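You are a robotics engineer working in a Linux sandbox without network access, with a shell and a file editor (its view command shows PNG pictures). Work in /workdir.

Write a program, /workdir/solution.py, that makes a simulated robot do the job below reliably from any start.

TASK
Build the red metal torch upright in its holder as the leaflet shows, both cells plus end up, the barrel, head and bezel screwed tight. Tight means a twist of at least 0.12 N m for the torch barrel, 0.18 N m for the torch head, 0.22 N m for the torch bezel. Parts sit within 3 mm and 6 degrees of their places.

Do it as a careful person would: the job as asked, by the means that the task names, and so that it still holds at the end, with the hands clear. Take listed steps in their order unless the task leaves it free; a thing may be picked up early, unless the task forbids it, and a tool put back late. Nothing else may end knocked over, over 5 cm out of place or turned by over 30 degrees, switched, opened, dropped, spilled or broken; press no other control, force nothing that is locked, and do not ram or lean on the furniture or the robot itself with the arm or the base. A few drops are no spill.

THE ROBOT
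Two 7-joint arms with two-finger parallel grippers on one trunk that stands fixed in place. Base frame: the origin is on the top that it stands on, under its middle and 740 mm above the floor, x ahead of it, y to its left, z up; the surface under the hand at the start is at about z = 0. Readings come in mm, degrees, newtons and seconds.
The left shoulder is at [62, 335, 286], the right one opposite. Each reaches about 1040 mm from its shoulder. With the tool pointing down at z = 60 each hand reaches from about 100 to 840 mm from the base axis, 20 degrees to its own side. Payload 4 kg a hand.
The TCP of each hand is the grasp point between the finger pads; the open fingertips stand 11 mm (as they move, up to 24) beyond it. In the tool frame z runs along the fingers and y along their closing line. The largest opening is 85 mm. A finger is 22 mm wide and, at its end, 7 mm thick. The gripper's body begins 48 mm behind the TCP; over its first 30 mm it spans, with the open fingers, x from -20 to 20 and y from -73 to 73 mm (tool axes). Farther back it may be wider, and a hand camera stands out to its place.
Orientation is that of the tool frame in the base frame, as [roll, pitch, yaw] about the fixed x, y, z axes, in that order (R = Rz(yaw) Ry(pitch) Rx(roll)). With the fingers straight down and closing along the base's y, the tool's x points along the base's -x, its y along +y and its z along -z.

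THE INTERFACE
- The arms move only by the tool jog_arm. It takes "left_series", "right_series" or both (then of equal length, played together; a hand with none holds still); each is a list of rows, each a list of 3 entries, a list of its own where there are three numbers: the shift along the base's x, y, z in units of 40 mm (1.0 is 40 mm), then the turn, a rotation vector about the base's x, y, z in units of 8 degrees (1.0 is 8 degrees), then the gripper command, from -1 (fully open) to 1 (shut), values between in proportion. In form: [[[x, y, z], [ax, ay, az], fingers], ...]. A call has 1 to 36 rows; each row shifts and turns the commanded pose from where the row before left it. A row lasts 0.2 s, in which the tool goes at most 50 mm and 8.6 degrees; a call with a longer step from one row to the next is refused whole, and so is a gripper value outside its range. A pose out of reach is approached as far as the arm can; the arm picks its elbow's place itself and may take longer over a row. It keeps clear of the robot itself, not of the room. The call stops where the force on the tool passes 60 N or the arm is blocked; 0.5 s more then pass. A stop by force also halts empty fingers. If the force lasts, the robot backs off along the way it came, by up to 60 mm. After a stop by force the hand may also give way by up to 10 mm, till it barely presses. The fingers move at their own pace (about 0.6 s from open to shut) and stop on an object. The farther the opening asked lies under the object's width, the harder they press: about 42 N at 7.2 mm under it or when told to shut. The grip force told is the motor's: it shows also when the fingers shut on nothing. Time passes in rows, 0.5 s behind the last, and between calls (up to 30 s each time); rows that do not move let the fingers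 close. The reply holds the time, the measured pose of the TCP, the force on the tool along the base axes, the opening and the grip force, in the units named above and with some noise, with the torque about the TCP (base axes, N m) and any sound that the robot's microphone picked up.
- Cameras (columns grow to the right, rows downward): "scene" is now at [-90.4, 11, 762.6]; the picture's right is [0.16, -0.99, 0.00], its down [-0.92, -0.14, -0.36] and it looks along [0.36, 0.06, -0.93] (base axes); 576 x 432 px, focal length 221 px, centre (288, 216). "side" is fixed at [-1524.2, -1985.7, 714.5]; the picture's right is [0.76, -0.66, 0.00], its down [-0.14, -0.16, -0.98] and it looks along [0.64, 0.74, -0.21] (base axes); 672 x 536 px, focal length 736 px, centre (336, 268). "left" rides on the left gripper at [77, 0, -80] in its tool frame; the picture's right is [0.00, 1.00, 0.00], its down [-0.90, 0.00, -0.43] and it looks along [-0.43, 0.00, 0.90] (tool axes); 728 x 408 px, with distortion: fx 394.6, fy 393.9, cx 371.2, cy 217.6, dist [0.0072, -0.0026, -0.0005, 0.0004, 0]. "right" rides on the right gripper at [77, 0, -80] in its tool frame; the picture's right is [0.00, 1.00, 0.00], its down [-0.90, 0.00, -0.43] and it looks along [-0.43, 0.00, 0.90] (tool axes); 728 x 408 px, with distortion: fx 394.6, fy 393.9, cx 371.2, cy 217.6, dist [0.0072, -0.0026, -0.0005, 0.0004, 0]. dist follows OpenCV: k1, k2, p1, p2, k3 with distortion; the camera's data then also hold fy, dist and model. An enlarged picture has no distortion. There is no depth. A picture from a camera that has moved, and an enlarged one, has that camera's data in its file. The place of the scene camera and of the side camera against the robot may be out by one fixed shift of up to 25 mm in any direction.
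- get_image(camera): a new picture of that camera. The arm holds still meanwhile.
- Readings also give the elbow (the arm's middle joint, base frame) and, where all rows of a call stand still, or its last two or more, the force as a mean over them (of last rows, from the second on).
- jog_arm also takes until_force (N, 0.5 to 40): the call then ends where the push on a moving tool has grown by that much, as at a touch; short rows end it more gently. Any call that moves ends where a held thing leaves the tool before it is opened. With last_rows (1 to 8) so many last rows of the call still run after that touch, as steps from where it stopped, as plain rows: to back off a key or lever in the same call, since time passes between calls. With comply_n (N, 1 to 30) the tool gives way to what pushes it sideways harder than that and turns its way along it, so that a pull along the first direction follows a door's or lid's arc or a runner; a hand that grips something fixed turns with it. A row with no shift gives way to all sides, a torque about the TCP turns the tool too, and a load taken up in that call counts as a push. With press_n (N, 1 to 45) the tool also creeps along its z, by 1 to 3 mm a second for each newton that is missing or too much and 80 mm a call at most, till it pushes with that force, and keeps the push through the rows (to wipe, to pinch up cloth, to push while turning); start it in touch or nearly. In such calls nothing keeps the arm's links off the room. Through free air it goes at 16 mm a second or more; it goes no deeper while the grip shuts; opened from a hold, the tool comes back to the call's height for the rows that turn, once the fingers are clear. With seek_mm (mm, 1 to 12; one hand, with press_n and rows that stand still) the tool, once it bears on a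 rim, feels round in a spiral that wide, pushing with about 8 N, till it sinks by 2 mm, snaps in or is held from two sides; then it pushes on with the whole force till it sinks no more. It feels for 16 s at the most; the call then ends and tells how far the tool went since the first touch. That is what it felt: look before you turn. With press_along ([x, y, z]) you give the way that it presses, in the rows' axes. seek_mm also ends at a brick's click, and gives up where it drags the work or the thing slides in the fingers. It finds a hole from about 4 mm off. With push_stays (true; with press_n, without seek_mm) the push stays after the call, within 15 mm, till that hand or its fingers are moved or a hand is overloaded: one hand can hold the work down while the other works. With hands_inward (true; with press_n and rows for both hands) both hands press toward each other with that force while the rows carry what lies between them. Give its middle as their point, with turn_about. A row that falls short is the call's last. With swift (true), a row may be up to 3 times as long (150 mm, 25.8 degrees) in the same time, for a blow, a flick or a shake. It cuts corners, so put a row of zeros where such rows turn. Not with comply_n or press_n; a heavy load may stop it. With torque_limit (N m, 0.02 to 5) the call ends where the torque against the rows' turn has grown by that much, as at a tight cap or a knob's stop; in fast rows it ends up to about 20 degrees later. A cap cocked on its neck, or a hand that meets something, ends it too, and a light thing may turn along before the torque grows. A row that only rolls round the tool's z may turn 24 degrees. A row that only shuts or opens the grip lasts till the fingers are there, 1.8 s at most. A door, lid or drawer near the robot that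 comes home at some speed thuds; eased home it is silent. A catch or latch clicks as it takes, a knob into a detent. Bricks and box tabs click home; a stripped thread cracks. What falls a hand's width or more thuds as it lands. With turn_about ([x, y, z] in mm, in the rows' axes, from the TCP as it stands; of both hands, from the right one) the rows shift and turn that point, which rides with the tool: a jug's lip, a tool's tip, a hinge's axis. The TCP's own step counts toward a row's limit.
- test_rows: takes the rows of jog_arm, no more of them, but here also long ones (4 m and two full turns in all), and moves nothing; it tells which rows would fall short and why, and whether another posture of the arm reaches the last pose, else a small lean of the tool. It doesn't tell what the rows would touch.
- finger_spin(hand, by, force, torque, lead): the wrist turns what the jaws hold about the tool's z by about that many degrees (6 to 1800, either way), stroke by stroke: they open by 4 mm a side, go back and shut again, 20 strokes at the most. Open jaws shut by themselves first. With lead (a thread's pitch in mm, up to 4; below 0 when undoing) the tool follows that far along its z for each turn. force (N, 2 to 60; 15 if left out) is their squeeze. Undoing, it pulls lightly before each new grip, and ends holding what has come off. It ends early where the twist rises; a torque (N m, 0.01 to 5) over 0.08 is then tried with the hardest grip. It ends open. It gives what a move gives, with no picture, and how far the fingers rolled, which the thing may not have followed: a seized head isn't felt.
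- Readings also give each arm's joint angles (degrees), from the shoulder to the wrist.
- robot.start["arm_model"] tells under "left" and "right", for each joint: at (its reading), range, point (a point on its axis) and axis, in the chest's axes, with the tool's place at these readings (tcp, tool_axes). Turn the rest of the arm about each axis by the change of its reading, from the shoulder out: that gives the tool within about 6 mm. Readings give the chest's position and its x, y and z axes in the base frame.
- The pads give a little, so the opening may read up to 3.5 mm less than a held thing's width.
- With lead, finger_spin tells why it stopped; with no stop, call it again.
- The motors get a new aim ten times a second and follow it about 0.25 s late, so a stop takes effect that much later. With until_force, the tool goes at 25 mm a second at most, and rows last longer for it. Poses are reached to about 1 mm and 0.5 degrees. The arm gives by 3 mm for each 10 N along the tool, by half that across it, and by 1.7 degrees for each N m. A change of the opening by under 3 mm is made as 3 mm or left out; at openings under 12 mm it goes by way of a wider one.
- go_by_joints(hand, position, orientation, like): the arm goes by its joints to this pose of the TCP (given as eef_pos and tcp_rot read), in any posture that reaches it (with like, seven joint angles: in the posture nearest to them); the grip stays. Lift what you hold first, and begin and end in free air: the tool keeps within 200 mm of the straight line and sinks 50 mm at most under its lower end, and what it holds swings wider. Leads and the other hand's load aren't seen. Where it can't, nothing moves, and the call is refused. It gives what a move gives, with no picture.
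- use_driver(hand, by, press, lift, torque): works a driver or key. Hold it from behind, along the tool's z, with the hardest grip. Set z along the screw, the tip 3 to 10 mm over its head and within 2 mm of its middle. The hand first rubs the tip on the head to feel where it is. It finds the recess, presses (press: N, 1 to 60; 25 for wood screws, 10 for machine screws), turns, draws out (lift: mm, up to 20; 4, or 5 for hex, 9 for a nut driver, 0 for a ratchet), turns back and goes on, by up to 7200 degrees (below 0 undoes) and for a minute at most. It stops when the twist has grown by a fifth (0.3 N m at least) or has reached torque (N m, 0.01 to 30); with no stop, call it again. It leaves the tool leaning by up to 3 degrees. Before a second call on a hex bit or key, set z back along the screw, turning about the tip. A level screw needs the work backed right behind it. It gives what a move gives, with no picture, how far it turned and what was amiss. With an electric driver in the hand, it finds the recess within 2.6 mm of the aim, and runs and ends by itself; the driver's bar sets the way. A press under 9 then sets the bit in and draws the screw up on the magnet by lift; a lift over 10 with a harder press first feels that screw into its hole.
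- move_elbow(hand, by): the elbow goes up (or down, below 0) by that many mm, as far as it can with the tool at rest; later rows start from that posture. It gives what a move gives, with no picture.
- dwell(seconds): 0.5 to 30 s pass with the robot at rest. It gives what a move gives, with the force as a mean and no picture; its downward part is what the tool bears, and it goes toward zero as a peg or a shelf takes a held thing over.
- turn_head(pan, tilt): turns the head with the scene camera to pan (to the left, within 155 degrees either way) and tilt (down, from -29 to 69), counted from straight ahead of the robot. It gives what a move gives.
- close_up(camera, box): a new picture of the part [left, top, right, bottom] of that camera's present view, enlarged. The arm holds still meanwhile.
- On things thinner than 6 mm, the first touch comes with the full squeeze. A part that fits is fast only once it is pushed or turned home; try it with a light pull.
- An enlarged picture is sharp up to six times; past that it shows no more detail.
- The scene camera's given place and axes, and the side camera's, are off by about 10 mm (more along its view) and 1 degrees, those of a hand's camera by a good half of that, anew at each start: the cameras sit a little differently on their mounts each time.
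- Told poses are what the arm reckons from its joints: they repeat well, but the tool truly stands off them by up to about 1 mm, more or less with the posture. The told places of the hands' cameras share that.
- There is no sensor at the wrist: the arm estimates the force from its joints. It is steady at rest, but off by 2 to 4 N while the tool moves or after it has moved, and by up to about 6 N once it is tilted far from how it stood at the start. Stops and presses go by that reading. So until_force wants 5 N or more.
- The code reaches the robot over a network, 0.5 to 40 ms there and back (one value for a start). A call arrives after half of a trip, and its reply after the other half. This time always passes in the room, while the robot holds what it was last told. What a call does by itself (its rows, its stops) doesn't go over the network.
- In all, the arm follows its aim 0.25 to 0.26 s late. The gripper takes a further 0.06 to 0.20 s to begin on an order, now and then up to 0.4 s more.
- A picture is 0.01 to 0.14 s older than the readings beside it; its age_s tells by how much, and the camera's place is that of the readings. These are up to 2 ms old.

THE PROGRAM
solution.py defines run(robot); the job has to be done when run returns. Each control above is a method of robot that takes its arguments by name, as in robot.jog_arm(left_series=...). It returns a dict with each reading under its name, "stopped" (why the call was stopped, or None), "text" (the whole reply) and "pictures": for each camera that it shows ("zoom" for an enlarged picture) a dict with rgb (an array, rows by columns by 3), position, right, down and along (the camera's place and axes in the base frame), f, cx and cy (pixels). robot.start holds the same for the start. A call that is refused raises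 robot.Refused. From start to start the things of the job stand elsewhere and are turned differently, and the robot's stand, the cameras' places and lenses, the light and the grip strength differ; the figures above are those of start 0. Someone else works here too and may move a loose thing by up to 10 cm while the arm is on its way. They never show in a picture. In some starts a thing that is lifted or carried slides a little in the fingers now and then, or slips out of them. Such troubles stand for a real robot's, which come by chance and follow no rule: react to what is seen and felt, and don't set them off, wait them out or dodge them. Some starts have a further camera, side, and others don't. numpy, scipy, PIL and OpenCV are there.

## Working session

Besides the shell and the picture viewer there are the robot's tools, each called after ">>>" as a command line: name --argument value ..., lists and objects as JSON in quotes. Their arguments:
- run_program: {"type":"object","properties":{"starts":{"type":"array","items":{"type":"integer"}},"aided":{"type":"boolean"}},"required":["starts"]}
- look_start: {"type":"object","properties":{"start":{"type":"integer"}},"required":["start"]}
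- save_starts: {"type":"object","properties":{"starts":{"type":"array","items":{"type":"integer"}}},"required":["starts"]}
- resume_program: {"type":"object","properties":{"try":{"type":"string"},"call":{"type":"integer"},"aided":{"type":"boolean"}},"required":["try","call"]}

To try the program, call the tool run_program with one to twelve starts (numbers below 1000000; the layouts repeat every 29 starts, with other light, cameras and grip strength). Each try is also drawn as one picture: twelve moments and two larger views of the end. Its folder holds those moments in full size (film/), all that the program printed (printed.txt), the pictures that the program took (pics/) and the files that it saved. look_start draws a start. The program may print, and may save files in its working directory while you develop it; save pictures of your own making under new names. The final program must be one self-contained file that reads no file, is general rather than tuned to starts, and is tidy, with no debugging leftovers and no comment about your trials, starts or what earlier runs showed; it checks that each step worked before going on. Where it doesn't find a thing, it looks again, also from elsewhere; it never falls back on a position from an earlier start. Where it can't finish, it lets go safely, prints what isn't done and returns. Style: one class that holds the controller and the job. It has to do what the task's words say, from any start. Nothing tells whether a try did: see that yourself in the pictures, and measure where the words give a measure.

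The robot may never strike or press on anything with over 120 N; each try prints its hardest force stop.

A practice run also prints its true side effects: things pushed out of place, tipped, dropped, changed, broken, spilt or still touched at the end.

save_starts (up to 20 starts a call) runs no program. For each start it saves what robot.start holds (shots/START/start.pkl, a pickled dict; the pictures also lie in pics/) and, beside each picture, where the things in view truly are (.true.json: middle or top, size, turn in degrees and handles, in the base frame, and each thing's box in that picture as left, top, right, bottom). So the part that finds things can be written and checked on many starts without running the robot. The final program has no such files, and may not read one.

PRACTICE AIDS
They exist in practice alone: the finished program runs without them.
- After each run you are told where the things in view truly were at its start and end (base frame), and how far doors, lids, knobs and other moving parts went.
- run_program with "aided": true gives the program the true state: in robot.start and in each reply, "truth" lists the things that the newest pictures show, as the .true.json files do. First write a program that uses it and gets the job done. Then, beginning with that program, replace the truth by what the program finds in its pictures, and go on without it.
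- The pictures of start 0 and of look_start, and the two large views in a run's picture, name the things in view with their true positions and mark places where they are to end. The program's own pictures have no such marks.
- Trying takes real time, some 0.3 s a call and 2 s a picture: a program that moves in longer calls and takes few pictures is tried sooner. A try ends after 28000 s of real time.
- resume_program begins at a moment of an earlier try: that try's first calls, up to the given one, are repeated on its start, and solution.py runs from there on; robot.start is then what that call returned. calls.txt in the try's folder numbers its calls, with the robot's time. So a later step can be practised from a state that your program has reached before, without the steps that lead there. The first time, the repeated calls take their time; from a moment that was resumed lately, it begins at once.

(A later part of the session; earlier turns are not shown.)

```bash
cd /workdir; ls; ls dev; wc -l dev/p*.py dev/x*.py; ls runs/020_start0 | head -30; cat runs/020_start0/log.txt | cut -c1-260 | head -300
```

```text
__pycache__
all_starts.txt
dev
pics
runs
shots
solution.py
start0
base.py
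build.sh
cp.txt
e1.py
e2.py
geo.py
kin.py
lib.py
mont.py
p0_head.py
p1_kin.py
p2_pic.py
p3_vis.py
p3a_find.py
p3b_grip.py
p4_ctl.py
p5_man.py
p6_job.py
x_common.py
x_dev.py
x_dims.py
x_m2.py
x_m3.py
x_mech1.py
x_run.py
x_survey.py
    10 dev/p0_head.py
   163 dev/p1_kin.py
    64 dev/p2_pic.py
   253 dev/p3_vis.py
   207 dev/p3a_find.py
    73 dev/p3b_grip.py
   410 dev/p4_ctl.py
   211 dev/p5_man.py
   314 dev/p6_job.py
    33 dev/x_common.py
    51 dev/x_dev.py
    29 dev/x_dims.py
    24 dev/x_m2.py
    11 dev/x_m3.py
    53 dev/x_mech1.py
    14 dev/x_run.py
     8 dev/x_survey.py
  1928 total
calls.txt
cp_barrel.txt
cp_barrel_placed.txt
cp_bezel.txt
cp_bezel_placed.txt
cp_cap.txt
cp_cell.txt
cp_head.txt
cp_head_placed.txt
cp_led.txt
cp_lens.txt
cp_ready.txt
cp_reflector.txt
film
film.png
k001.pkl
k002.pkl
k003.pkl
k004.pkl
k005.pkl
k006.pkl
k007.pkl
k008.pkl
k009.pkl
k010.pkl
k011.pkl
k012.pkl
k013.pkl
k014.pkl
k015.pkl
[52 112] cal fits [0.84 0.85 0.9  0.74 0.84]
[52 112] calibrated right [-7.57 -6.47  1.69  0.32  0.18 -0.16] [174.82 -19.37   0.  ]
[71 165] cal fits [0.82 0.84 0.95 0.88 0.86]
[71 165] calibrated left [-3.9   2.4  -3.68  0.5  -0.13  0.24] [174.78 -20.7    0.  ]
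[71 165] checkpoint ready
[71 165] plan cap right 36 18.44 68.34 seat
[81 202]    measure cap [ 1.1   2.16 -0.8 ] lean 0.0 fit 0.91 like 1.16
[86 209]    measure cap [-0.7  -0.36 -1.17] lean 0.0 fit 0.93 like 1.17
[91 217] gripped cap p [164.3 264.8  41.8] F [-2.3 -0.1  1.6] T [-0.2  -0.54 -0.28] w 23.1 0.10
[93 220] PRINT the cap does not sit in the fingers as it should
[102 239]    study cap [147.48 272.43   5.27] [-9.33  1.81  5.27] lean 0.6 fit 0.04 like -2.64 [([231.0, 279.0], 0.0, 150.0, 0)]
[116 263]    new place cap [228.66 272.95   0.  ] 0.00 1.19
[126 285]    study cap [230.64 277.57  -1.07] [ 1.98  4.61 -1.07] lean 0.7 fit 0.86 like 1.45 [([231.0, 279.0], 0.0, 150.0, 0)]
[126 285] plan cap right 0 15.50 14.94 seat
[136 307]    measure cap [ 0.91  1.89 -0.38] lean 0.0 fit 0.89 like 1.25
[140 313]    measure cap [-0.35 -0.4  -0.61] lean 0.0 fit 0.90 like 1.50
[145 322] gripped cap p [231.6 279.8  38.2] F [-1.5 -0.4  1.7] T [ 0.15 -0.25 -0.2 ] w 32.0 41.20
[146 322]    in hand [-1.51  0.8   0.77] [-0.02 -0.45 -0.01] fit 0.81 32.00
[148 324]    in hand [-0.11  0.21 -0.08] [-0.03 -0.18  0.02] fit 0.79 32.00
[150 328]    in hand [-1.29  0.34 -0.22] [-0.04 -0.08  0.01] fit 0.83 32.00
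[151 328]    measure holder [-0.03  1.8   0.43] lean 0.0 fit 0.78 like 2.00
[155 331]    in hand [-1.05  0.24 -0.09] [-0.01 -0.09 -0.02] fit 0.79 32.00
[159 338] lowered cap False [174.46 -20.15   6.53] p [174.3 -20.   46.1] F [-1.  -3.4  4.9] T [ 0.16 -0.12  0.02] w 32.0
[163 341]    measure cap [-0.52  0.72 -1.01] lean 2.1 fit 0.92 like 1.21
[164 341] in place? cap [-0.52  0.72 -1.01] [([175.0, -20.0], 8.0, -151.0, 0)]
[164 341] checkpoint cap
[172 358]    study barrel [ 366.53 -181.07   16.85] [-2.16 -0.72  0.35] lean 90.7 fit 0.68 like 1.78 [([327.0, -139.0], 0.0, 133.0, 90)]
[172 358] plan barrel left 55.00 69.60 42.98 [ 264. -120.    0.]
[182 385]    measure barrel [-0.97 -0.51  0.42] lean 90.7 fit 0.91 like 1.87
[187 389]    measure barrel [ 1.73 -1.65  1.07] lean 90.7 fit 0.84 like 1.75
[192 398] gripped barrel p [ 312.5 -123.9   28.2] F [-0.6 -1.4 -0.3] T [ 0.08 -0.07  0.25] w 32.5 41.00
[193 398]    in hand [-2.79 -0.65  2.84] [0.11 0.06 0.16] fit 0.93 32.50
[195 399]    in hand [ 0.24 -0.35 -0.1 ] [-0.    0.11 -0.  ] fit 0.90 32.50
[205 417] set down barrel [ 263.31 -120.67    0.52] p [ 251.6 -123.5   78.9] F [-0.3  0.4  0.6] T [-0.05 -0.09 -0.18] w 32.5
[207 419] plan barrel left 0 86.00 7.12 seat
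[212 426]    measure barrel [-1.27 -1.25 -0.06] lean 0.0 fit 0.71 like -0.43
[217 429]    measure barrel [ 1.23  0.85 -0.35] lean 0.0 fit 0.82 like -0.06
[222 437] gripped barrel p [ 262.2 -120.8  109.7] F [-2.  -1.5 -1.6] T [ 0.27 -0.3   0.08] w 32.5 34.00
[223 437]    in hand [1.11 1.16 2.15] [-0.4   1.24  0.  ] fit 0.73 32.50
[225 439]    in hand [-1.05 -0.06  0.01] [-0.04 -0.64  0.  ] fit 0.78 32.50
[227 441]    in hand [-0.81 -0.42  0.11] [ 0.06 -0.28 -0.  ] fit 0.76 32.50
[228 441]    measure cap [-0.49  0.26 -0.85] lean 0.0 fit 1.00 like 1.11
[232 444]    in hand [-0.88 -0.23  0.27] [-0.04 -0.44  0.  ] fit 0.79 32.50
[237 451] lowered barrel False [174.   -21.31  34.33] p [174.7 -20.9 144.3] F [-0.2  0.1  5.2] T [0.15 0.03 0.11] w 32.5
[241 454]    measure barrel [-1.73  0.65  0.65] lean 0.8 fit 0.84 like 1.10
[242 454] in place? barrel [-1.73  0.65  0.65] [([175.0, -20.0], 35.0, -149.0, 0)]
[242 454] checkpoint barrel_placed
[242 454] strokes left 0 180.00 2.55
[245 458]    measure barrel [-0.23  0.32 -0.36] lean 0.0 fit 0.90 like 1.08
[250 462]    measure barrel [ 0.31  0.03 -1.37] lean 0.0 fit 0.96 like 0.96
[263 478] stroke 60.00 120 120 twist -0.03 rise -0.04 p [175.2 -20.  143.8] F [-1.6  1.3 -1.9] T [ 0.2  -0.2  -0.03] w 32.5 [] [ 62.6  21.7 -11.7 114.2   6.1  44.9 -63.2] [([175.0, -20.0], 34.0, 90.0, 0)]
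[271 488] stroke 0.00 120 240 twist 0.04 rise 0.12 p [173.9 -20.6 144.4] F [ 0.5  1.  -0.3] T [0.23 0.07 0.12] w 32.5 [] [ 40.1  27.5 -43.1 113.7  24.7  48.3  37.7] [([175.0, -20.0], 34.0, -29.0, 0)]
[279 498] stroke 0.00 120 360 twist 0.01 rise -0.01 p [174.3 -21.5 143.2] F [-0.6 -0.9  0. ] T [ 0.26 -0.11 -0.07] w 32.5 [] [ 25.3  44.2 -74.5 113.3  49.1  63.1 132.3] [([175.0, -20.0], 33.0, -149.0, 0)]
[288 510] stroke 80.00 120 480 twist 0.02 rise 0.10 p [174.5 -19.9 142.6] F [-0.8  0.7 -0.7] T [ 0.03 -0.07  0.09] w 32.5 [] [ 23.6  51.3 -82.6 113.2  55.   70.3 166.3] [([175.0, -20.0], 33.0, 92.0, 0)]
[297 524] stroke 120.00 120.00 600.00 twist 0.00 rise -0.03 p [174.2 -19.9 141.9] F [-0.8 -0.6  0.3] T [ 0.13 -0.08  0.  ] w 32.5 [] [ 23.7  52.  -83.2 113.4  55.8  71.1 166.2] [([175.0, -20.0], 32.0, -28.0, 0)]
[306 537] stroke 120.00 120.00 720.00 twist 0.03 rise -0.01 p [174.5 -20.3 141.5] F [-1.  -0.6 -0.5] T [ 0.1  -0.3   0.07] w 32.0 [] [ 23.6  51.6 -83.1 113.9  56.1  70.5 165.5] [([175.0, -20.0], 32.0, -148.0, 0)]
[315 550] stroke 120.00 120.00 840.00 twist 0.02 rise 0.01 p [174.7 -20.7 141. ] F [-1.2  0.1  0. ] T [ 0.03 -0.14 -0.01] w 32.5 [] [ 23.6  52.  -83.1 113.4  55.8  70.7 166. ] [([175.0, -20.0], 31.0, 92.0, 0)]
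[324 564] stroke 120.00 120.00 960.00 twist 0.02 rise 0.01 p [174.8 -19.5 142. ] F [-1.   0.2 -0.6] T [-0.05 -0.21  0.2 ] w 32.5 [] [ 23.3  51.8 -83.3 113.6  55.7  70.7 165.9] [([175.0, -20.0], 31.0, -27.0, 0)]
[333 577] stroke 120.00 120.00 1080.00 twist 0.25 rise 0.04 p [174.4 -19.7 141.4] F [-0.8 -0.1 -0.8] T [0.13 0.08 0.28] w 32.0 [] [ 23.7  52.3 -83.5 113.4  56.1  71.2 165.7] [([175.0, -20.0], 30.0, -146.0, 0)]
[342 590] stroke 120.00 120.00 1200.00 twist 0.22 rise 0.04 p [173.  -21.3 142.5] F [ 1.9 -0.8  3.1] T [ 0.07 -0.1   0.31] w 32.0 [] [ 23.6  52.2 -83.6 113.5  55.9  70.8 165.5] [([175.0, -20.0], 30.0, -151.0, 0)]
[351 604] stroke 120.00 120.00 1320.00 twist 0.20 rise 0.05 p [174.1 -22.1 142. ] F [-0.4  0.4 -0.1] T [0.04 0.17 0.23] w 32.0 [] [ 23.7  52.6 -84.  113.3  56.5  71.6 164.8] [([175.0, -20.0], 30.0, -151.0, 0)]
[353 606] checkpoint barrel
[353 606] plan cell right 0 39.00 8.60 seat
[362 625]    measure cell [ 1.46  0.99 -0.25] lean 0.0 fit 0.79 like 1.90
[367 628]    measure cell [-0.35 -0.39 -0.77] lean 0.0 fit 0.77 like 1.84
[372 637] gripped cell p [150.2 100.3  63.4] F [-0.5 -0.7  1.4] T [ 0.13 -0.15 -0.17] w 26.0 41.40
[373 637]    in hand [-1.02  0.47  1.1 ] [ 0.1  -0.03  0.  ] fit 0.77 26.00
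[375 638]    in hand [-0.1   0.24 -0.04] [ 0.22 -0.05  0.  ] fit 0.83 26.00
[378 641]    in hand [ 0.18  0.28 -0.03] [0.27 0.03 0.  ] fit 0.81 26.00
[379 641]    measure barrel [-0.49  1.12 -0.49] lean 0.0 fit 0.89 like 0.70
[383 644]    in hand [ 0.13 -0.09 -0.29] [0.28 0.26 0.  ] fit 0.83 26.00
[388 657] lowered cell False [174.34 -19.39 105.89] p [174.5 -19.1 169.4] F [-1.8  0.2  3.6] T [-0.05 -0.26  0.  ] w 26.0
[392 660]    measure cell [-0.79 -1.84 -0.32] lean 0.4 fit 0.52 like -1.20
[393 660] in place? cell [-0.79 -1.84 -0.32] [([-28.0, 225.0], 0.0, -154.0, 0), ([176.0, -20.0], 39.0, -170.0, 0)]
[393 660] plan cell right 12 40.21 43.81 seat
[396 664]    measure cell [2.39 2.83 0.39] lean 0.0 fit 0.80 like 2.08
[401 667]    measure cell [ 0.79 -1.12 -0.98] lean 0.0 fit 0.82 like 1.99
[406 676] gripped cell p [-28.1 226.9  65.5] F [-1.  -0.7  1.6] T [ 0.08 -0.36 -0.23] w 26.0 41.30
[407 676]    in hand [-1.98  0.56  0.73] [ 0.39 -0.33  0.09] fit 0.81 26.00
[409 678]    in hand [ 0.37 -0.41  0.31] [0.14 0.01 0.03] fit 0.89 26.00
[412 682]    in hand [ 0.92 -0.9   0.02] [ 0.16 -0.02  0.04] fit 0.88 26.00
[413 682]    measure barrel [-0.37  1.94  0.34] lean 0.0 fit 0.54 like 1.62
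[417 685]    in hand [ 0.46 -0.42 -0.13] [0.12 0.25 0.03] fit 0.87 26.00
[422 697] lowered cell False [174.6  -18.49 105.74] p [174.6 -18.5 171. ] F [-1.  -0.9  4.3] T [ 0.14 -0.22 -0.13] w 26.0
[426 702]    measure cell [ 1.35 -0.88 -0.07] lean 0.4 fit 1.00 like 2.01
[427 702] in place? cell [ 1.35 -0.88 -0.07] [([175.0, -20.0], 89.0, 177.0, 0), ([176.0, -20.0], 39.0, -170.0, 0)]
[427 702] checkpoint cell
[427 702] plan led left 0 4.50 26.08 seat
[436 718]    measure led [ 1.04 -4.6   1.43] lean 0.0 fit 1.00 like 1.53
[441 721]    measure led [0.12 0.45 0.7 ] lean 0.0 fit 1.00 like 1.31
[445 729] gripped led p [  47.8 -124.8   28.7] F [-0.3  0.3 -1.9] T [ 0.03 -0.09  0.03] w 28.9 19.90
[446 729]    in hand [-0.03 -1.02 -1.49] [ 0.01 -0.23 -0.  ] fit 0.96 28.90
[448 731]    in hand [0.25 0.27 0.48] [ 0.   -0.14  0.  ] fit 0.95 28.90
[451 734]    in hand [0.51 0.16 0.16] [ 0.02 -0.11  0.  ] fit 0.94 28.90
[452 734]    measure barrel [ 0.31 -0.6  -0.03] lean 0.0 fit 0.96 like 0.21
[456 736]    in hand [0.02 0.56 0.31] [-0.   -0.42  0.  ] fit 0.94 28.90
[460 742] lowered led False [175.11 -21.28 140.49] p [175.  -21.3 169.3] F [0.7 0.9 2.7] T [0.03 0.05 0.07] w 28.9
[464 744]    measure led [ 0.08 -0.76 -0.12] lean 0.3 fit 1.00 like 1.12
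[465 744] in place? led [ 0.08 -0.76 -0.12] [([175.0, -20.0], 140.0, -26.0, 1)]
[465 744] checkpoint led
[465 744] plan head left 0 21.00 7.17 seat
[468 749]    measure head [ 1.09 -1.36 -0.75] lean 0.0 fit 0.95 like 1.56
[473 752]    measure head [-0.35  0.39 -1.06] lean 0.0 fit 0.76 like 1.13
[478 760] gripped head p [ 316.4 -204.5   43.2] F [-0.2  0.  -2. ] T [ 0.13 -0.04  0.04] w 45.5 37.20
[479 760]    in hand [-0.42 -0.61  1.7 ] [-0.08  1.16  0.  ] fit 0.79 45.50
[481 762]    in hand [-0.14  0.06  0.25] [-0.04 -0.05  0.  ] fit 0.84 45.50
[483 765]    in hand [-0.54 -0.18  0.03] [-0.03 -0.03  0.  ] fit 0.83 45.50
[484 765]    measure led [ 0.16 -0.76  0.01] lean 0.0 fit 1.00 like 1.22
[488 768]    in hand [-0.11 -0.08 -0.2 ] [-0.03  0.28  0.  ] fit 0.86 45.50
[493 776] lowered head False [175.97 -22.19 139.9 ] p [176.1 -22.3 183.1] F [-1.7  0.8  4.7] T [ 0.25 -0.29  0.06] w 45.5
[497 780]    measure head [-2.69 -0.33  1.18] lean 3.3 fit 0.79 like 0.58
[498 780] in place? head [-2.69 -0.33  1.18] [([175.0, -20.0], 140.0, 63.0, 0)]
[498 780] checkpoint head_placed
[498 780] strokes left 0 180.00 1.45
[501 783]    measure head [ 0.26 -0.46 -1.34] lean 0.0 fit 0.96 like 0.33
[506 790]    measure head [ 0.67  0.45 -0.9 ] lean 0.0 fit 0.71 like 1.00
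[519 806] stroke 60.00 120 120 twist 0.01 rise -0.02 p [175.4 -20.8 184.2] F [-1.  -0.1 -0.6] T [0.05 0.01 0.09] w 46.3 [] [ 59.2  18.1 -15.9 110.6   6.3  52.3 161.5] [([175.0, -20.0], 139.0, -57.0, 0)]
[528 819] stroke 120.00 120.00 240.00 twist 0.05 rise -0.00 p [175.4 -21.  183.4] F [-0.4 -0.8 -0.6] T [0.11 0.01 0.05] w 46.3 [] [ 59.1  18.2 -15.8 110.8   6.1  52.1 161.6] [([175.0, -20.0], 139.0, -176.0, 0)]
[537 832] stroke 120.00 120.00 360.00 twist 0.02 rise -0.03 p [174.9 -22.  182.1] F [-0.2 -0.4 -0.3] T [0.16 0.01 0.17] w 46.3 [] [ 58.1  18.4 -17.4 110.9   7.   51.7 160.4] [([175.0, -20.0], 138.0, 64.0, 0)]
[546 846] stroke 120.00 120.00 480.00 twist 0.02 rise 0.03 p [174.5 -20.2 182.9] F [ 0.3 -1.7 -1.3] T [ 0.32 -0.15  0.09] w 46.3 [] [ 58.5  18.  -16.8 111.2   6.6  51.7 160.8] [([175.0, -20.0], 138.0, -55.0, 0)]
[555 859] stroke 120.00 120.00 600.00 twist 0.01 rise 0.01 p [175.2 -20.7 182.1] F [0.1 0.2 0.1] T [ 0.14 -0.05  0.02] w 46.3 [] [ 58.5  17.9 -16.3 111.5   6.   51.1 161.8] [([175.0, -20.0], 137.0, -175.0, 0)]
[564 872] stroke 120.00 120.00 720.00 twist 0.04 rise 0.02 p [175.2 -21.1 180.8] F [-0.9 -1.  -0.6] T [ 0.27 -0.14  0.05] w 46.3 [] [ 58.5  18.4 -16.4 111.    6.   51.7 161.7] [([175.0, -20.0], 137.0, 65.0, 0)]
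[573 886] stroke 120.00 120.00 840.00 twist 0.00 rise 0.06 p [174.9 -20.3 180.6] F [-1.5 -0.7 -0.1] T [ 0.15 -0.11  0.04] w 46.3 [] [ 59.   18.2 -16.2 111.4   6.7  51.2 160.9] [([175.0, -20.0], 136.0, -55.0, 0)]
[582 899] stroke 120.00 120.00 960.00 twist 0.03 rise 0.04 p [174.4 -21.3 181. ] F [-1.1 -0.2 -0.6] T [ 0.14 -0.18  0.07] w 46.3 [] [ 58.1  18.2 -17.5 111.4   7.1  51.2 160.8] [([175.0, -20.0], 136.0, -174.0, 0)]
[591 912] stroke 120.00 120.00 1080.00 twist 0.04 rise 0.03 p [175.  -20.5 180.3] F [-1.  -0.6  0. ] T [ 0.17 -0.2   0.05] w 46.3 [] [ 59.2  18.3 -16.1 111.2   6.8  51.4 160.6] [([175.0, -20.0], 135.0, 66.0, 0)]
[600 927] stroke 120.00 120.00 1200.00 twist 0.17 rise -0.01 p [174.7 -19.7 181. ] F [-0.9 -0.6  0.7] T [ 0.09 -0.11  0.24] w 46.0 [] [ 58.7  18.1 -16.2 111.4   6.1  51.4 162.1] [([175.0, -20.0], 135.0, 39.0, 0)]
[609 940] stroke 120.00 120.00 1320.00 twist 0.22 rise -0.15 p [174.3 -21.3 180.1] F [-0.4 -0.6 -1.2] T [ 0.4  -0.28  0.25] w 46.0 [] [ 57.5  18.5 -17.9 111.3   6.9  51.2 160.7] [([175.0, -20.0], 135.0, 39.0, 0)]
[618 953] stroke 120.00 120.00 1440.00 twist 0.23 rise -0.09 p [175.  -20.1 180.1] F [-1.2 -0.9  0.4] T [ 0.09 -0.25  0.21] w 46.3 [] [ 57.9  18.1 -17.  111.7   6.4  50.8 161.7] [([175.0, -20.0], 135.0, 38.0, 0)]
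[627 967] stroke 120.00 120.00 1560.00 twist 0.55 rise -0.07 p [176.4 -21.8 180.3] F [-1.  -2.1 -0.7] T [ 0.29 -0.09  0.47] w 46.3 [] [ 58.1  18.5 -16.6 111.    6.   51.4 162. ] [([175.0, -20.0], 135.0, 29.0, 0)]
[634 978] stroke 120.00 120.00 1680.00 twist 0.54 rise -0.08 p [174.2 -21.4 180.4] F [ 0.8  2.1 -1.3] T [-0.04 -0.28  0.61] w 46.3 [] [ 59.5  18.3 -15.9 111.2   6.6  51.2 160.9] [([175.0, -20.0], 135.0, 29.0, 0)]
[643 991] stroke 120.00 120.00 1800.00 twist 0.55 rise -0.13 p [175.8 -21.3 180.5] F [-1.8 -2.5 -0.7] T [ 0.33 -0.29  0.62] w 46.3 [] [ 59.4  18.1 -15.5 111.5   6.3  50.9 161.4] [([175.0, -20.0], 135.0, 28.0, 0)]
[645 993] checkpoint head
[645 993] plan reflector left 12 19.21 40.22 seat
[649 1001]    measure reflector [ 0.82 -1.01 -1.17] lean 0.0 fit 0.97 like 1.15
[654 1004]    measure reflector [-0.14  0.27 -1.8 ] lean 0.0 fit 0.99 like 1.91
[659 1010] gripped reflector p [ 195.8 -302.8   43.1] F [-1.8 -0.3 -0.1] T [ 0.14 -0.23  0.19] w 43.7 20.20
[660 1010]    in hand [-0.55 -0.36  2.74] [-0.07 -0.08 -0.01] fit 0.94 43.70
[662 1010]    in hand [-0.01  0.3   0.31] [-0.07 -0.05 -0.02] fit 0.92 43.70
[665 1014]    in hand [-0.11 -0.13  0.2 ] [-0.06  0.08 -0.01] fit 0.92 43.70
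[666 1014]    measure head [ 0.37  0.16 -0.56] lean 0.0 fit 0.93 like 0.26
[670 1017]    in hand [ 0.32 -0.25  0.35] [-0.04  0.06 -0.01] fit 0.91 43.70
[675 1026] lowered reflector False [175.25 -20.91 158.04] p [174.9 -21.2 200.5] F [-1.7 -0.8  3.3] T [ 0.26 -0.38  0.1 ] w 43.7
[679 1029]    measure reflector [ 0.1   0.53 -3.28] lean 0.5 fit 0.98 like 1.59
[680 1029] in place? reflector [ 0.1   0.53 -3.28] [([175.0, -20.0], 157.0, -175.0, 0)]
[680 1029] checkpoint reflector
[680 1029] plan lens left 0 3.50 4.72 seat
[683 1033]    measure lens [ 1.6   0.61 -1.57] lean 0.0 fit 0.97 like 2.11
[688 1036]    measure lens [ 0.04  0.63 -1.78] lean 0.0 fit 0.97 like 2.12
[693 1044] gripped lens p [303.7  13.4  26.8] F [-1.  -1.7 -1.2] T [ 0.34 -0.29  0.06] w 43.2 20.20
[694 1044]    in hand [-1.21 -0.39  2.86] [-0.05 -0.15 -0.  ] fit 0.91 43.20
[696 1046]    in hand [ 0.09 -0.2   0.09] [-0.04 -0.1  -0.  ] fit 0.92 43.20
[699 1048]    in hand [-0.04 -0.17 -0.3 ] [-0.07  0.2  -0.  ] fit 0.91 43.20
[700 1048]    measure reflector [ 0.69 -0.03 -1.84] lean 0.0 fit 0.98 like 1.89
[704 1051]    in hand [ 0.03 -0.22 -0.02] [-0.03  0.04 -0.  ] fit 0.93 43.20
[708 1056] lowered lens False [175.3  -20.41 175.64] p [175.4 -20.4 201.8] F [-1.1 -2.   3. ] T [ 0.29 -0.27  0.02] w 43.2
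[712 1059]    measure lens [ 0.87 -0.3  -3.17] lean 2.4 fit 1.00 like 0.87
[713 1059] in place? lens [ 0.87 -0.3  -3.17] [([175.0, -20.0], 175.0, -154.0, 0)]
[713 1059] checkpoint lens
[713 1059] plan bezel left 0 4.00 5.23 seat
[717 1064]    measure bezel [ 2.94 -1.69  0.14] lean 0.0 fit 0.74 like 1.74
[722 1067]    measure bezel [-0.06  0.22 -0.09] lean 0.0 fit 0.92 like 1.16
[726 1075] gripped bezel p [ 160.3 -165.2   25.6] F [-0.5 -1.9 -0.1] T [ 0.35 -0.16  0.14] w 51.2 41.20
[727 1075]    in hand [-0.28 -0.36  0.84] [ 0.01 -0.07  0.  ] fit 0.93 51.20
[729 1076]    in hand [ 0.21 -0.03 -0.46] [0.   0.06 0.  ] fit 0.91 51.20
[732 1080]    in hand [ 0.08 -0.23 -0.1 ] [ 0.01 -0.12  0.  ] fit 0.93 51.20
[733 1080]    measure lens [ 0.9  -1.15 -0.39] lean 0.0 fit 0.61 like 0.87
[737 1082]    in hand [-0.25  0.2   0.01] [ 0.02 -0.02 -0.  ] fit 0.92 51.20
[742 1090] lowered bezel False [175.22 -21.64 172.59] p [175.2 -21.7 198. ] F [-0.3  1.8  4.8] T [0.34 0.04 0.07] w 51.2
[746 1094]    measure bezel [-0.14  1.12 -1.35] lean 0.1 fit 0.98 like 1.94
[747 1094] in place? bezel [-0.14  1.12 -1.35] [([175.0, -20.0], 172.0, 101.0, 0)]
[747 1094] checkpoint bezel_placed
[747 1094] strokes left 0 180.00 0.44
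[750 1097]    measure bezel [ 0.53 -0.2  -0.97] lean 0.0 fit 0.96 like 1.84
[755 1100]    measure bezel [-0.14  0.23 -1.39] lean 0.0 fit 0.98 like 1.46
[768 1117] stroke 60 120 120 twist -0.00 rise 0.08 p [175.6 -20.5 199.2] F [-0.4 -1.6  0.3] T [0.44 0.08 0.06] w 50.4 [] [ 60.3  16.3 -14.2 109.6   5.   54.6 132.4] [([175.0, -20.0], 172.0, -19.0, 0)]
[777 1131] stroke 90.00 120 240 twist -0.06 rise -0.04 p [175.9 -20.8 197.6] F [-0.4 -1.7 -0.3] T [0.24 0.19 0.05] w 49.9 [] [ 56.1  17.2 -19.9 109.3   7.6  54.8 160. ] [([175.0, -20.0], 171.0, -138.0, 0)]
[786 1145] stroke 120.00 120.00 360.00 twist 0.04 rise 0.05 p [175.6 -20.8 198.3] F [-1.4 -1.4 -0.1] T [ 0.35 -0.08  0.17] w 51.2 [] [ 55.6  17.  -19.8 109.4   6.7  54.7 160.8] [([175.0, -20.0], 171.0, 102.0, 0)]
[795 1160] stroke 120.00 120.00 480.00 twist -0.02 rise -0.04 p [175.6 -21.  197.4] F [-2.  -1.8 -1.2] T [ 0.3   0.08 -0.03] w 51.2 [] [ 55.2  17.3 -20.7 109.4   7.4  54.7 160.3] [([175.0, -20.0], 170.0, -17.0, 0)]
[804 1174] stroke 120.00 120.00 600.00 twist 0.01 rise 0.05 p [174.6 -20.8 197.2] F [-1.1 -1.7 -0.5] T [ 0.28 -0.13  0.06] w 50.4 [] [ 54.8  17.6 -21.4 109.2   7.7  55.1 159.5] [([175.0, -20.0], 170.0, -137.0, 0)]
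[813 1188] stroke 110.00 120 720.00 twist 0.05 rise -0.02 p [174.9 -20.5 196.3] F [-1.6 -1.   0. ] T [ 0.32 -0.24  0.2 ] w 50.7 [] [ 53.   17.5 -23.7 109.8   8.6  54.2 169. ] [([175.0, -20.0], 169.0, 103.0, 0)]
[822 1202] stroke 120.00 120.00 840.00 twist 0.07 rise 0.01 p [176.4 -20.9 195. ] F [-2.4 -1.  -0.8] T [ 0.16 -0.03  0.1 ] w 50.4 [] [ 54.4  17.5 -21.8 109.7   8.2  54.  169.7] [([175.0, -20.0], 169.0, -16.0, 0)]
[831 1215] stroke 120.00 120.00 960.00 twist 0.03 rise -0.05 p [174.8 -21.3 195.7] F [-1.4 -1.  -1. ] T [ 0.45 -0.23  0.08] w 51.2 [] [ 54.3  17.8 -22.1 109.3   8.1  54.8 169.7] [([175.0, -20.0], 168.0, -136.0, 0)]
[840 1230] stroke 120.00 120.00 1080.00 twist 0.45 rise -0.07 p [176.2 -20.6 196.1] F [-1.4 -0.5  0.2] T [ 0.19 -0.13  0.57] w 50.7 [] [ 53.8  17.5 -22.2 109.6   7.9  54.2 169.8] [([175.0, -20.0], 168.0, 106.0, 0)]
[849 1243] stroke 120.00 120.00 1200.00 twist 0.68 rise 0.12 p [175.4 -21.4 195.4] F [-0.6 -0.9  0.6] T [ 0.22 -0.11  0.64] w 50.7 [] [ 53.6  17.8 -23.2 109.5   8.6  54.5 169. ] [([175.0, -20.0], 168.0, 79.0, 0)]
[858 1257] stroke 120.00 120.00 1320.00 twist 0.65 rise 0.32 p [175.2 -20.9 196. ] F [ 1.9 -0.5 -0.6] T [ 0.36 -0.15  0.75] w 50.7 [] [ 54.9  17.5 -21.4 109.5   7.8  54.4 169.7] [([175.0, -20.0], 168.0, 79.0, 0)]
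[860 1258] checkpoint bezel
```

```bash
cd /workdir; cat dev/p0_head.py dev/p1_kin.py dev/p2_pic.py dev/p3b_grip.py
```

```text
"""Builds the metal torch in its holder, in the leaflet's order. Lengths are in mm, angles in degrees."""
import functools
from types import SimpleNamespace as Record

import cv2
import numpy as np
from scipy import ndimage
from scipy.optimize import least_squares
from scipy.spatial.transform import Rotation

UP = np.array([0.0, 0.0, 1.0])
HANDS = ("left", "right")
OTHER = {"left": "right", "right": "left"}


class Setback(Exception):
    """A step did not work; it may be tried again."""


# ---------------------------------------------------------------- geometry

def unit(v):
    return v / (np.linalg.norm(v, axis=-1, keepdims=True) + 1e-12)


def turns(axis, degrees):
    """Rotation matrices about one unit axis, for an angle or an array of them."""
    a = np.radians(degrees)[..., None, None]
    x, y, z = axis
    k = np.array([[0, -z, y], [z, 0, -x], [-y, x, 0]])
    return np.eye(3) + np.sin(a) * k + (1 - np.cos(a)) * (k @ k)


def tool_frame(yaw, tilt):
    """Fingers down and closing level, the camera's side toward yaw, the tips swung that way by tilt."""
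    return turns(UP, yaw) @ np.diag([1.0, -1.0, -1.0]) @ turns([0, 1, 0], tilt)


def grid(*axes):
    """Every combination of the given values, as one flat array for each."""
    return [a.ravel() for a in np.meshgrid(*[np.asarray(a, float) for a in axes], indexing="ij")]


def cylinder(foot, top, radius):
    foot, top = np.array(foot, float), np.array(top, float)
    return np.r_[(foot + top) / 2, unit(top - foot), np.linalg.norm(top - foot) / 2, radius]


def cylinder_distance(points, cylinders):
    """Signed distance from each point to the nearest of the cylinders."""
    best = np.full(points.shape[:-1], 1e4, np.float32)
    for c in np.float32(cylinders):
        d = points - c[:3]
        along = d @ c[3:6]
        across = np.sqrt(np.maximum(np.einsum("...i,...i", d, d) - along ** 2, 0)) - c[7]
        along = np.abs(along) - c[6]
        outside = np.hypot(np.maximum(along, 0), np.maximum(across, 0))
        best = np.minimum(best, outside + np.minimum(np.maximum(along, across), 0))
    return best


# ---------------------------------------------------------------- the arms

def arm_from(model, chest):
    """The arm's joints with all readings at zero, in the base frame."""
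    R, t = np.eye(3), np.zeros(3)
    points, axes = [], []
    for point, axis, at in zip(model["point"], model["axis"], model["at"]):
        point, axis = np.array(point), unit(np.array(axis))
        points.append(R @ point + t + chest)
        axes.append(np.round(R @ axis))
        back = turns(axis, -at)
        t, R = R @ (point - back @ point) + t, R @ back
    points, tcp = np.array(points), R @ np.array(model["tcp"]) + t + chest
    low, high = np.array(model["range"], float).T
    return Record(points=points, axes=np.array(axes), tcp=tcp, low=low, high=high,
                  tool=np.round(R @ np.array(model["tool_axes"]).T), shoulder=np.r_[points[0, :2], points[1, 2]],
                  upper=points[3, 2] - points[1, 2], fore=points[5, 2] - points[3, 2], hand=tcp[2] - points[5, 2])


def forward(arm, q):
    """TCP, tool axes, joint points and joint axes for each row of joint angles."""
    q = np.atleast_2d(q)
    R, t = np.tile(np.eye(3), (len(q), 1, 1)), np.zeros((len(q), 3))
    points, axes = [], []
    for k in range(7):
        points.append(R @ arm.points[k] + t)
        axes.append(R @ arm.axes[k])
        R = R @ turns(arm.axes[k], q[:, k])
        t = points[-1] - R @ arm.points[k]
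    return R @ arm.tcp + t, R @ arm.tool, np.stack(points, 1), np.stack(axes, 1)


def follow(arm, q, p, R, steps=3):
    """The least joint motion from q to the poses, as a jog makes it; NaN where they are out of reach."""
    lost = np.isnan(q[:, 0])
    q = np.nan_to_num(q)
    for step in range(steps + 1):
        at, frame, points, axes = forward(arm, q)
        off = np.hstack([(p - at) / 300, Rotation.from_matrix(R @ frame.transpose(0, 2, 1)).as_rotvec()])
        if step < steps:
            J = np.concatenate([np.cross(axes, at[:, None] - points) / 300, axes], 2)
            gain = np.linalg.solve(J.transpose(0, 2, 1) @ J + 1e-5 * np.eye(6), off[..., None])
            q = q + np.clip(np.degrees((J @ gain)[..., 0]), -25, 25)
    q[lost | (np.linalg.norm(off, axis=1) > 0.002) | (joint_room(arm, q) < 0)] = np.nan
    return q


def joint_room(arm, q):
    """Degrees left to the nearest joint limit, beyond a reserve."""
    return (np.minimum(q - arm.low, arm.high - q) - [8, 8, 8, 3, 8, 3, 6]).min(-1)


def ball_joint(R, small):
    """Angles about z, y and z that make R, with the one at index small within a quarter turn."""
    a = np.degrees(np.stack([np.arctan2(R[:, 1, 2], R[:, 0, 2]), np.arccos(np.clip(R[:, 2, 2], -1, 1)),
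                             np.arctan2(R[:, 2, 1], -R[:, 2, 0])], 1))
    return np.where(np.abs(a[:, [small]]) > 90, a * [1, -1, 1] + [180, 0, 180], a)


def inverse(arm, p, R, swivel):
    """Joint angles for the poses with the elbow up, swung sideways by swivel; NaN where out of reach."""
    d = p - arm.hand * R[:, :, 2] - arm.shoulder
    n, d = np.clip(np.linalg.norm(d, axis=1), 200, arm.upper + arm.fore - 1), unit(d)
    up = unit(UP - d * d[:, 2:])
    side, s = np.cross(up, d), np.radians(swivel)[:, None]
    up, side = np.cos(s) * up + np.sin(s) * side, np.cos(s) * side - np.sin(s) * up
    lift = np.arccos((arm.upper ** 2 + n ** 2 - arm.fore ** 2) / (2 * arm.upper * n))[:, None]
    bend = 180 - np.degrees(np.arccos((arm.upper ** 2 + arm.fore ** 2 - n ** 2) / (2 * arm.upper * arm.fore)))
    z = np.cos(lift) * d + np.sin(lift) * up
    upper = np.stack([np.cross(side, z), side, z], 2)
    wrist = (upper @ turns([0, 1, 0], bend)).transpose(0, 2, 1) @ R @ arm.tool.T
    q = np.hstack([ball_joint(upper, 2), bend[:, None], ball_joint(wrist, 0)])
    return follow(arm, (q * arm.axes.sum(1) + 180) % 360 - 180, p, R, 4)


def tip_length(width):
    """How far the fingertips stand beyond the TCP at this opening."""
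    return np.sqrt(57.15 ** 2 - (width / 2 - 5) ** 2) - 32.2


def finger_balls(width):
    """Balls (x, y, z, radius) in the tool frame that fill the two finger pads."""
    tip, y = tip_length(width), width / 2
    return np.array([(x, side * (y + r), tip - back, r) for side in (-1, 1)
                     for back, r, xs in ((3.7, 3.7, (-7.5, 0, 7.5)), (11, 4, (-7.5, 0, 7.5)),
                                         (20, 6, (-6, 6)), (31, 7, (-6, 6))) for x in xs])


def body_balls(width):
    """Balls that fill the gripper's linkage and body, its camera and the wrist."""
    tip, y = tip_length(width), width / 2
    balls = [(79, 0, -93, 25), (-41, 0, -88, 23), (-41, 0, -110, 23), (0, 0, -105, 42), (0, 0, -140, 42),
             (0, 0, -175, 42), (0, 0, -215, 43), (0, 0, -260, 52)]
    for side in (-1, 1):
        balls += [(55, side * 20, -148, 31), (0, side * 18, -69, 23), (0, side * 52, -68, 22),
                  (0, side * (y + 54) / 2, (tip - 112) / 2, 22)]
        balls += [(x, side * (y + 19), tip - 45, 14) for x in (-6, 6)]
    return np.array(balls, float)


def link_balls(points):
    """Centres (for each posture) and radii of balls that fill the upper arm and the forearm."""
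    shoulder, elbow, wrist = points[:, [1]], points[:, [3]], points[:, [5]]
    upper, fore = np.linspace(0, 1, 8)[:, None], np.linspace(0, 1, 7)[1:, None]
    centres = np.concatenate([shoulder + upper * (elbow - shoulder), elbow + fore * (wrist - elbow)], 1)
    return centres, np.array([64, 58, 50, 50, 50, 50, 58, 64, 56, 48, 44, 44, 46, 56.0])


PARKED = np.array([0, -8, 0, 32, 0, 95, 0.0])
MAST = [cylinder((0, 0, 0), (0, 0, 85), 54), cylinder((-10, 0, 100), (-165, 0, 740), 18),
        cylinder((-165, 0, 700), (-165, 0, 950), 110)]
MAST += [cylinder((x, 0, 82), (x, 0, 120), 39) for x in (-88, -45, 0, 42)]


# ---------------------------------------------------------------- pictures

def picture_from(shot):
    axes = Rotation.from_matrix(np.array([shot["right"], shot["down"], shot["along"]], float).T).as_matrix()
    return Record(rgb=np.ascontiguousarray(shot["rgb"], np.uint8), at=np.array(shot["position"], float), axes=axes,
                  focal=np.array([shot["f"], shot.get("fy", shot["f"])], float),
                  centre=np.array([shot["cx"], shot["cy"]], float) - 0.5,
                  dist=np.array(shot.get("dist", np.zeros(5)), float))


def project(picture, points):
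    """Pixel (column, row) of each base point; far outside the picture for what lies behind the camera."""
    d = (points - picture.at) @ picture.axes
    x, y = (np.clip(d[..., k] / np.maximum(d[..., 2], 1e-3), -3, 3) for k in (0, 1))
    if picture.dist.any():
        k1, k2, p1, p2, k3 = picture.dist
        r = np.minimum(x * x + y * y, 2)
        x, y = x * k + 2 * p1 * x * y + p2 * (r + 2 * x * x), y * k + p1 * (r + 2 * y * y) + 2 * p2 * x * y
    return np.stack([x, y], -1) * picture.focal + picture.centre


def in_frame(picture, pixels, border=0):
    return ((pixels >= border) & (pixels <= np.array(picture.rgb.shape[1::-1]) - 1 - border)).all(-1)


def sample(image, pixels):
    """The image's values at a two-dimensional array of pixels."""
    return cv2.remap(image, np.float32(pixels), None, cv2.INTER_LINEAR, borderMode=cv2.BORDER_REPLICATE)


def tints(rgb):
    """Red against green, blue against green and brightness, as logarithms."""
    r, g, b = np.moveaxis(np.log(np.float32(rgb) + 12), -1, 0)
    return np.stack([r - g, b - g, g], -1)


def mat_tint(rgb):
    """The tints of the green mat in this picture, or None if it shows none."""
    t = tints(rgb[::4, ::4]).reshape(-1, 3)
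    t = t[(t[:, 0] < -0.25) & (t[:, 1] < 0) & (t[:, 1] - t[:, 0] > 0.1) & (t[:, 2] > 4)]
    return np.median(t, 0) if len(t) > 200 else None


def is_mat(t):
    """Where tints, taken against the mat's, are those of the mat in light or shade."""
    shade = np.minimum(t[..., 2], 0)
    return (np.abs(t[..., 0] + 0.06 * shade) < 0.13) & (np.abs(t[..., 1]) < 0.1) & (t[..., 2] > -1.0)


def screened(eye, points, balls):
    """Which points are hidden from the eye by any of the balls (x, y, z, radius)."""
    rays = np.float32(points.reshape(-1, 3) - eye)
    length = np.linalg.norm(rays, axis=1)
    to_ball = np.float32(balls[:, :3] - eye)
    along = np.clip((rays / length[:, None]) @ to_ball.T, 0, length[:, None])
    hidden = ((to_ball ** 2).sum(1) - along ** 2 < balls[:, 3] ** 2) & (along > 0) & (along < length[:, None])
    return hidden.any(1).reshape(points.shape[:-1])


def disc(radius):
    return cv2.getStructuringElement(cv2.MORPH_ELLIPSE, (2 * int(radius) + 1,) * 2)


# ---------------------------------------------------------------- the steps, and how the parts are gripped

PLATE = 8.0
LEAD = 1.5
# For each part in the leaflet's order: the height of its foot where it is let go and where it ends, the part
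# that it is aimed by, and the least twist (N m) that makes it tight.
STEPS = [Record(name=name, let_go=let_go, home=home, guide=guide, twist=twist) for name, let_go, home, guide, twist in (
    ("cap", 8, 8, "holder", 0), ("barrel", 34.5, 30, "cap", 0.12), ("cell", 108, 89, "barrel", 0),
    ("led", 142, 142, "barrel", 0), ("head", 140.5, 136, "led", 0.18), ("reflector", 160, 158, "head", 0),
    ("lens", 177.5, 176, "reflector", 0), ("bezel", 173.5, 169, "lens", 0.22))]
GRIP_HEIGHT = {"cap": 15.5, "barrel": 86, "cell": 39, "led": 4.5, "head": 21, "reflector": 18, "lens": 3.5, "bezel": 4}


def squeeze(name):
    """How far under its width the fingers are told to shut on a part."""
    return 4 if name in ("reflector", "lens", "led") else 9


def convincing(seen):
    """Whether the edges and colours that were measured are those of the part."""
    return seen.fit + 0.15 * np.clip(seen.likeness, 0, 1) > 0.6


def grips_on(thing):
    """Grips, best first, with the tool tilted from the part's axis; the tool's point 'pad' is on that axis at 'height'."""
    tip, grips = tip_length(WIDTH[thing.name] - 2), []
    if upright(thing):
        for tilt in (0, 12, 24, 36, 48, -12, -24, -36):
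            lean = np.sin(np.radians(tilt))
            x = -np.clip(25 * lean, -6, 6)
            grips.append(Record(tilt=tilt, pad=np.array([x, 0, tip]), cost=1.5 * abs(tilt) + 20 * (tilt < 0),
                                height=GRIP_HEIGHT[thing.name] + (11 - abs(x)) * abs(lean)))
    else:
        for tilt, share, floor in zip(*grid((40, 55, 70, 90, 110, 130, -55, -70, -90, -110), (0.6, 0.75, 0.4), (3, 8))):
            lean, level = np.abs([np.sin(np.radians(tilt)), np.cos(np.radians(tilt))])
            depth = max(4, (WIDTH[thing.name] / 2 - floor - 11 * level) / lean)
            grips.append(Record(tilt=tilt, pad=np.array([0, 0, tip - depth]), height=share * HEIGHT[thing.name],
                                cost=abs(abs(tilt) - 55) / 2 + 10 * (tilt < 0) + 200 * abs(share - 0.6) + 6 * floor))
    return sorted(grips, key=lambda grip: grip.cost)


def azimuths(thing, grip):
    """The sides of the part from which it can be gripped."""
    if not upright(thing):
        return np.array([0.0 if grip.tilt > 0 else 180.0])
    return np.arange(30.0, 390, 60 if thing.name == "cap" else 15)


def tool_poses(thing, grip, sides):
    R = thing.R @ tool_frame(sides, grip.tilt)
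    return thing.at + grip.height * thing.R[:, 2] - R @ grip.pad, R


def into_frame(p, R, thing):
    return changed(thing, at=R.T @ (thing.at - p), R=R.T @ thing.R)


def out_of_frame(p, R, thing):
    return changed(thing, at=p + R @ thing.at, R=R @ thing.R)


def filling(thing):
    """Balls (x, y, z, radius) along the thing's axis."""
    radius, height = RADIUS[thing.name], HEIGHT[thing.name]
    end = min(0.7 * radius / height, 0.5)
    return np.array([[*on_axis(thing, share), radius] for share in np.linspace(end, 1 - end, int(height / radius) + 1)])


def level_heading(R):
    """The level direction toward the camera's side of a tool that closes level."""
    return unit(np.cross(UP, R[..., 1]))
```

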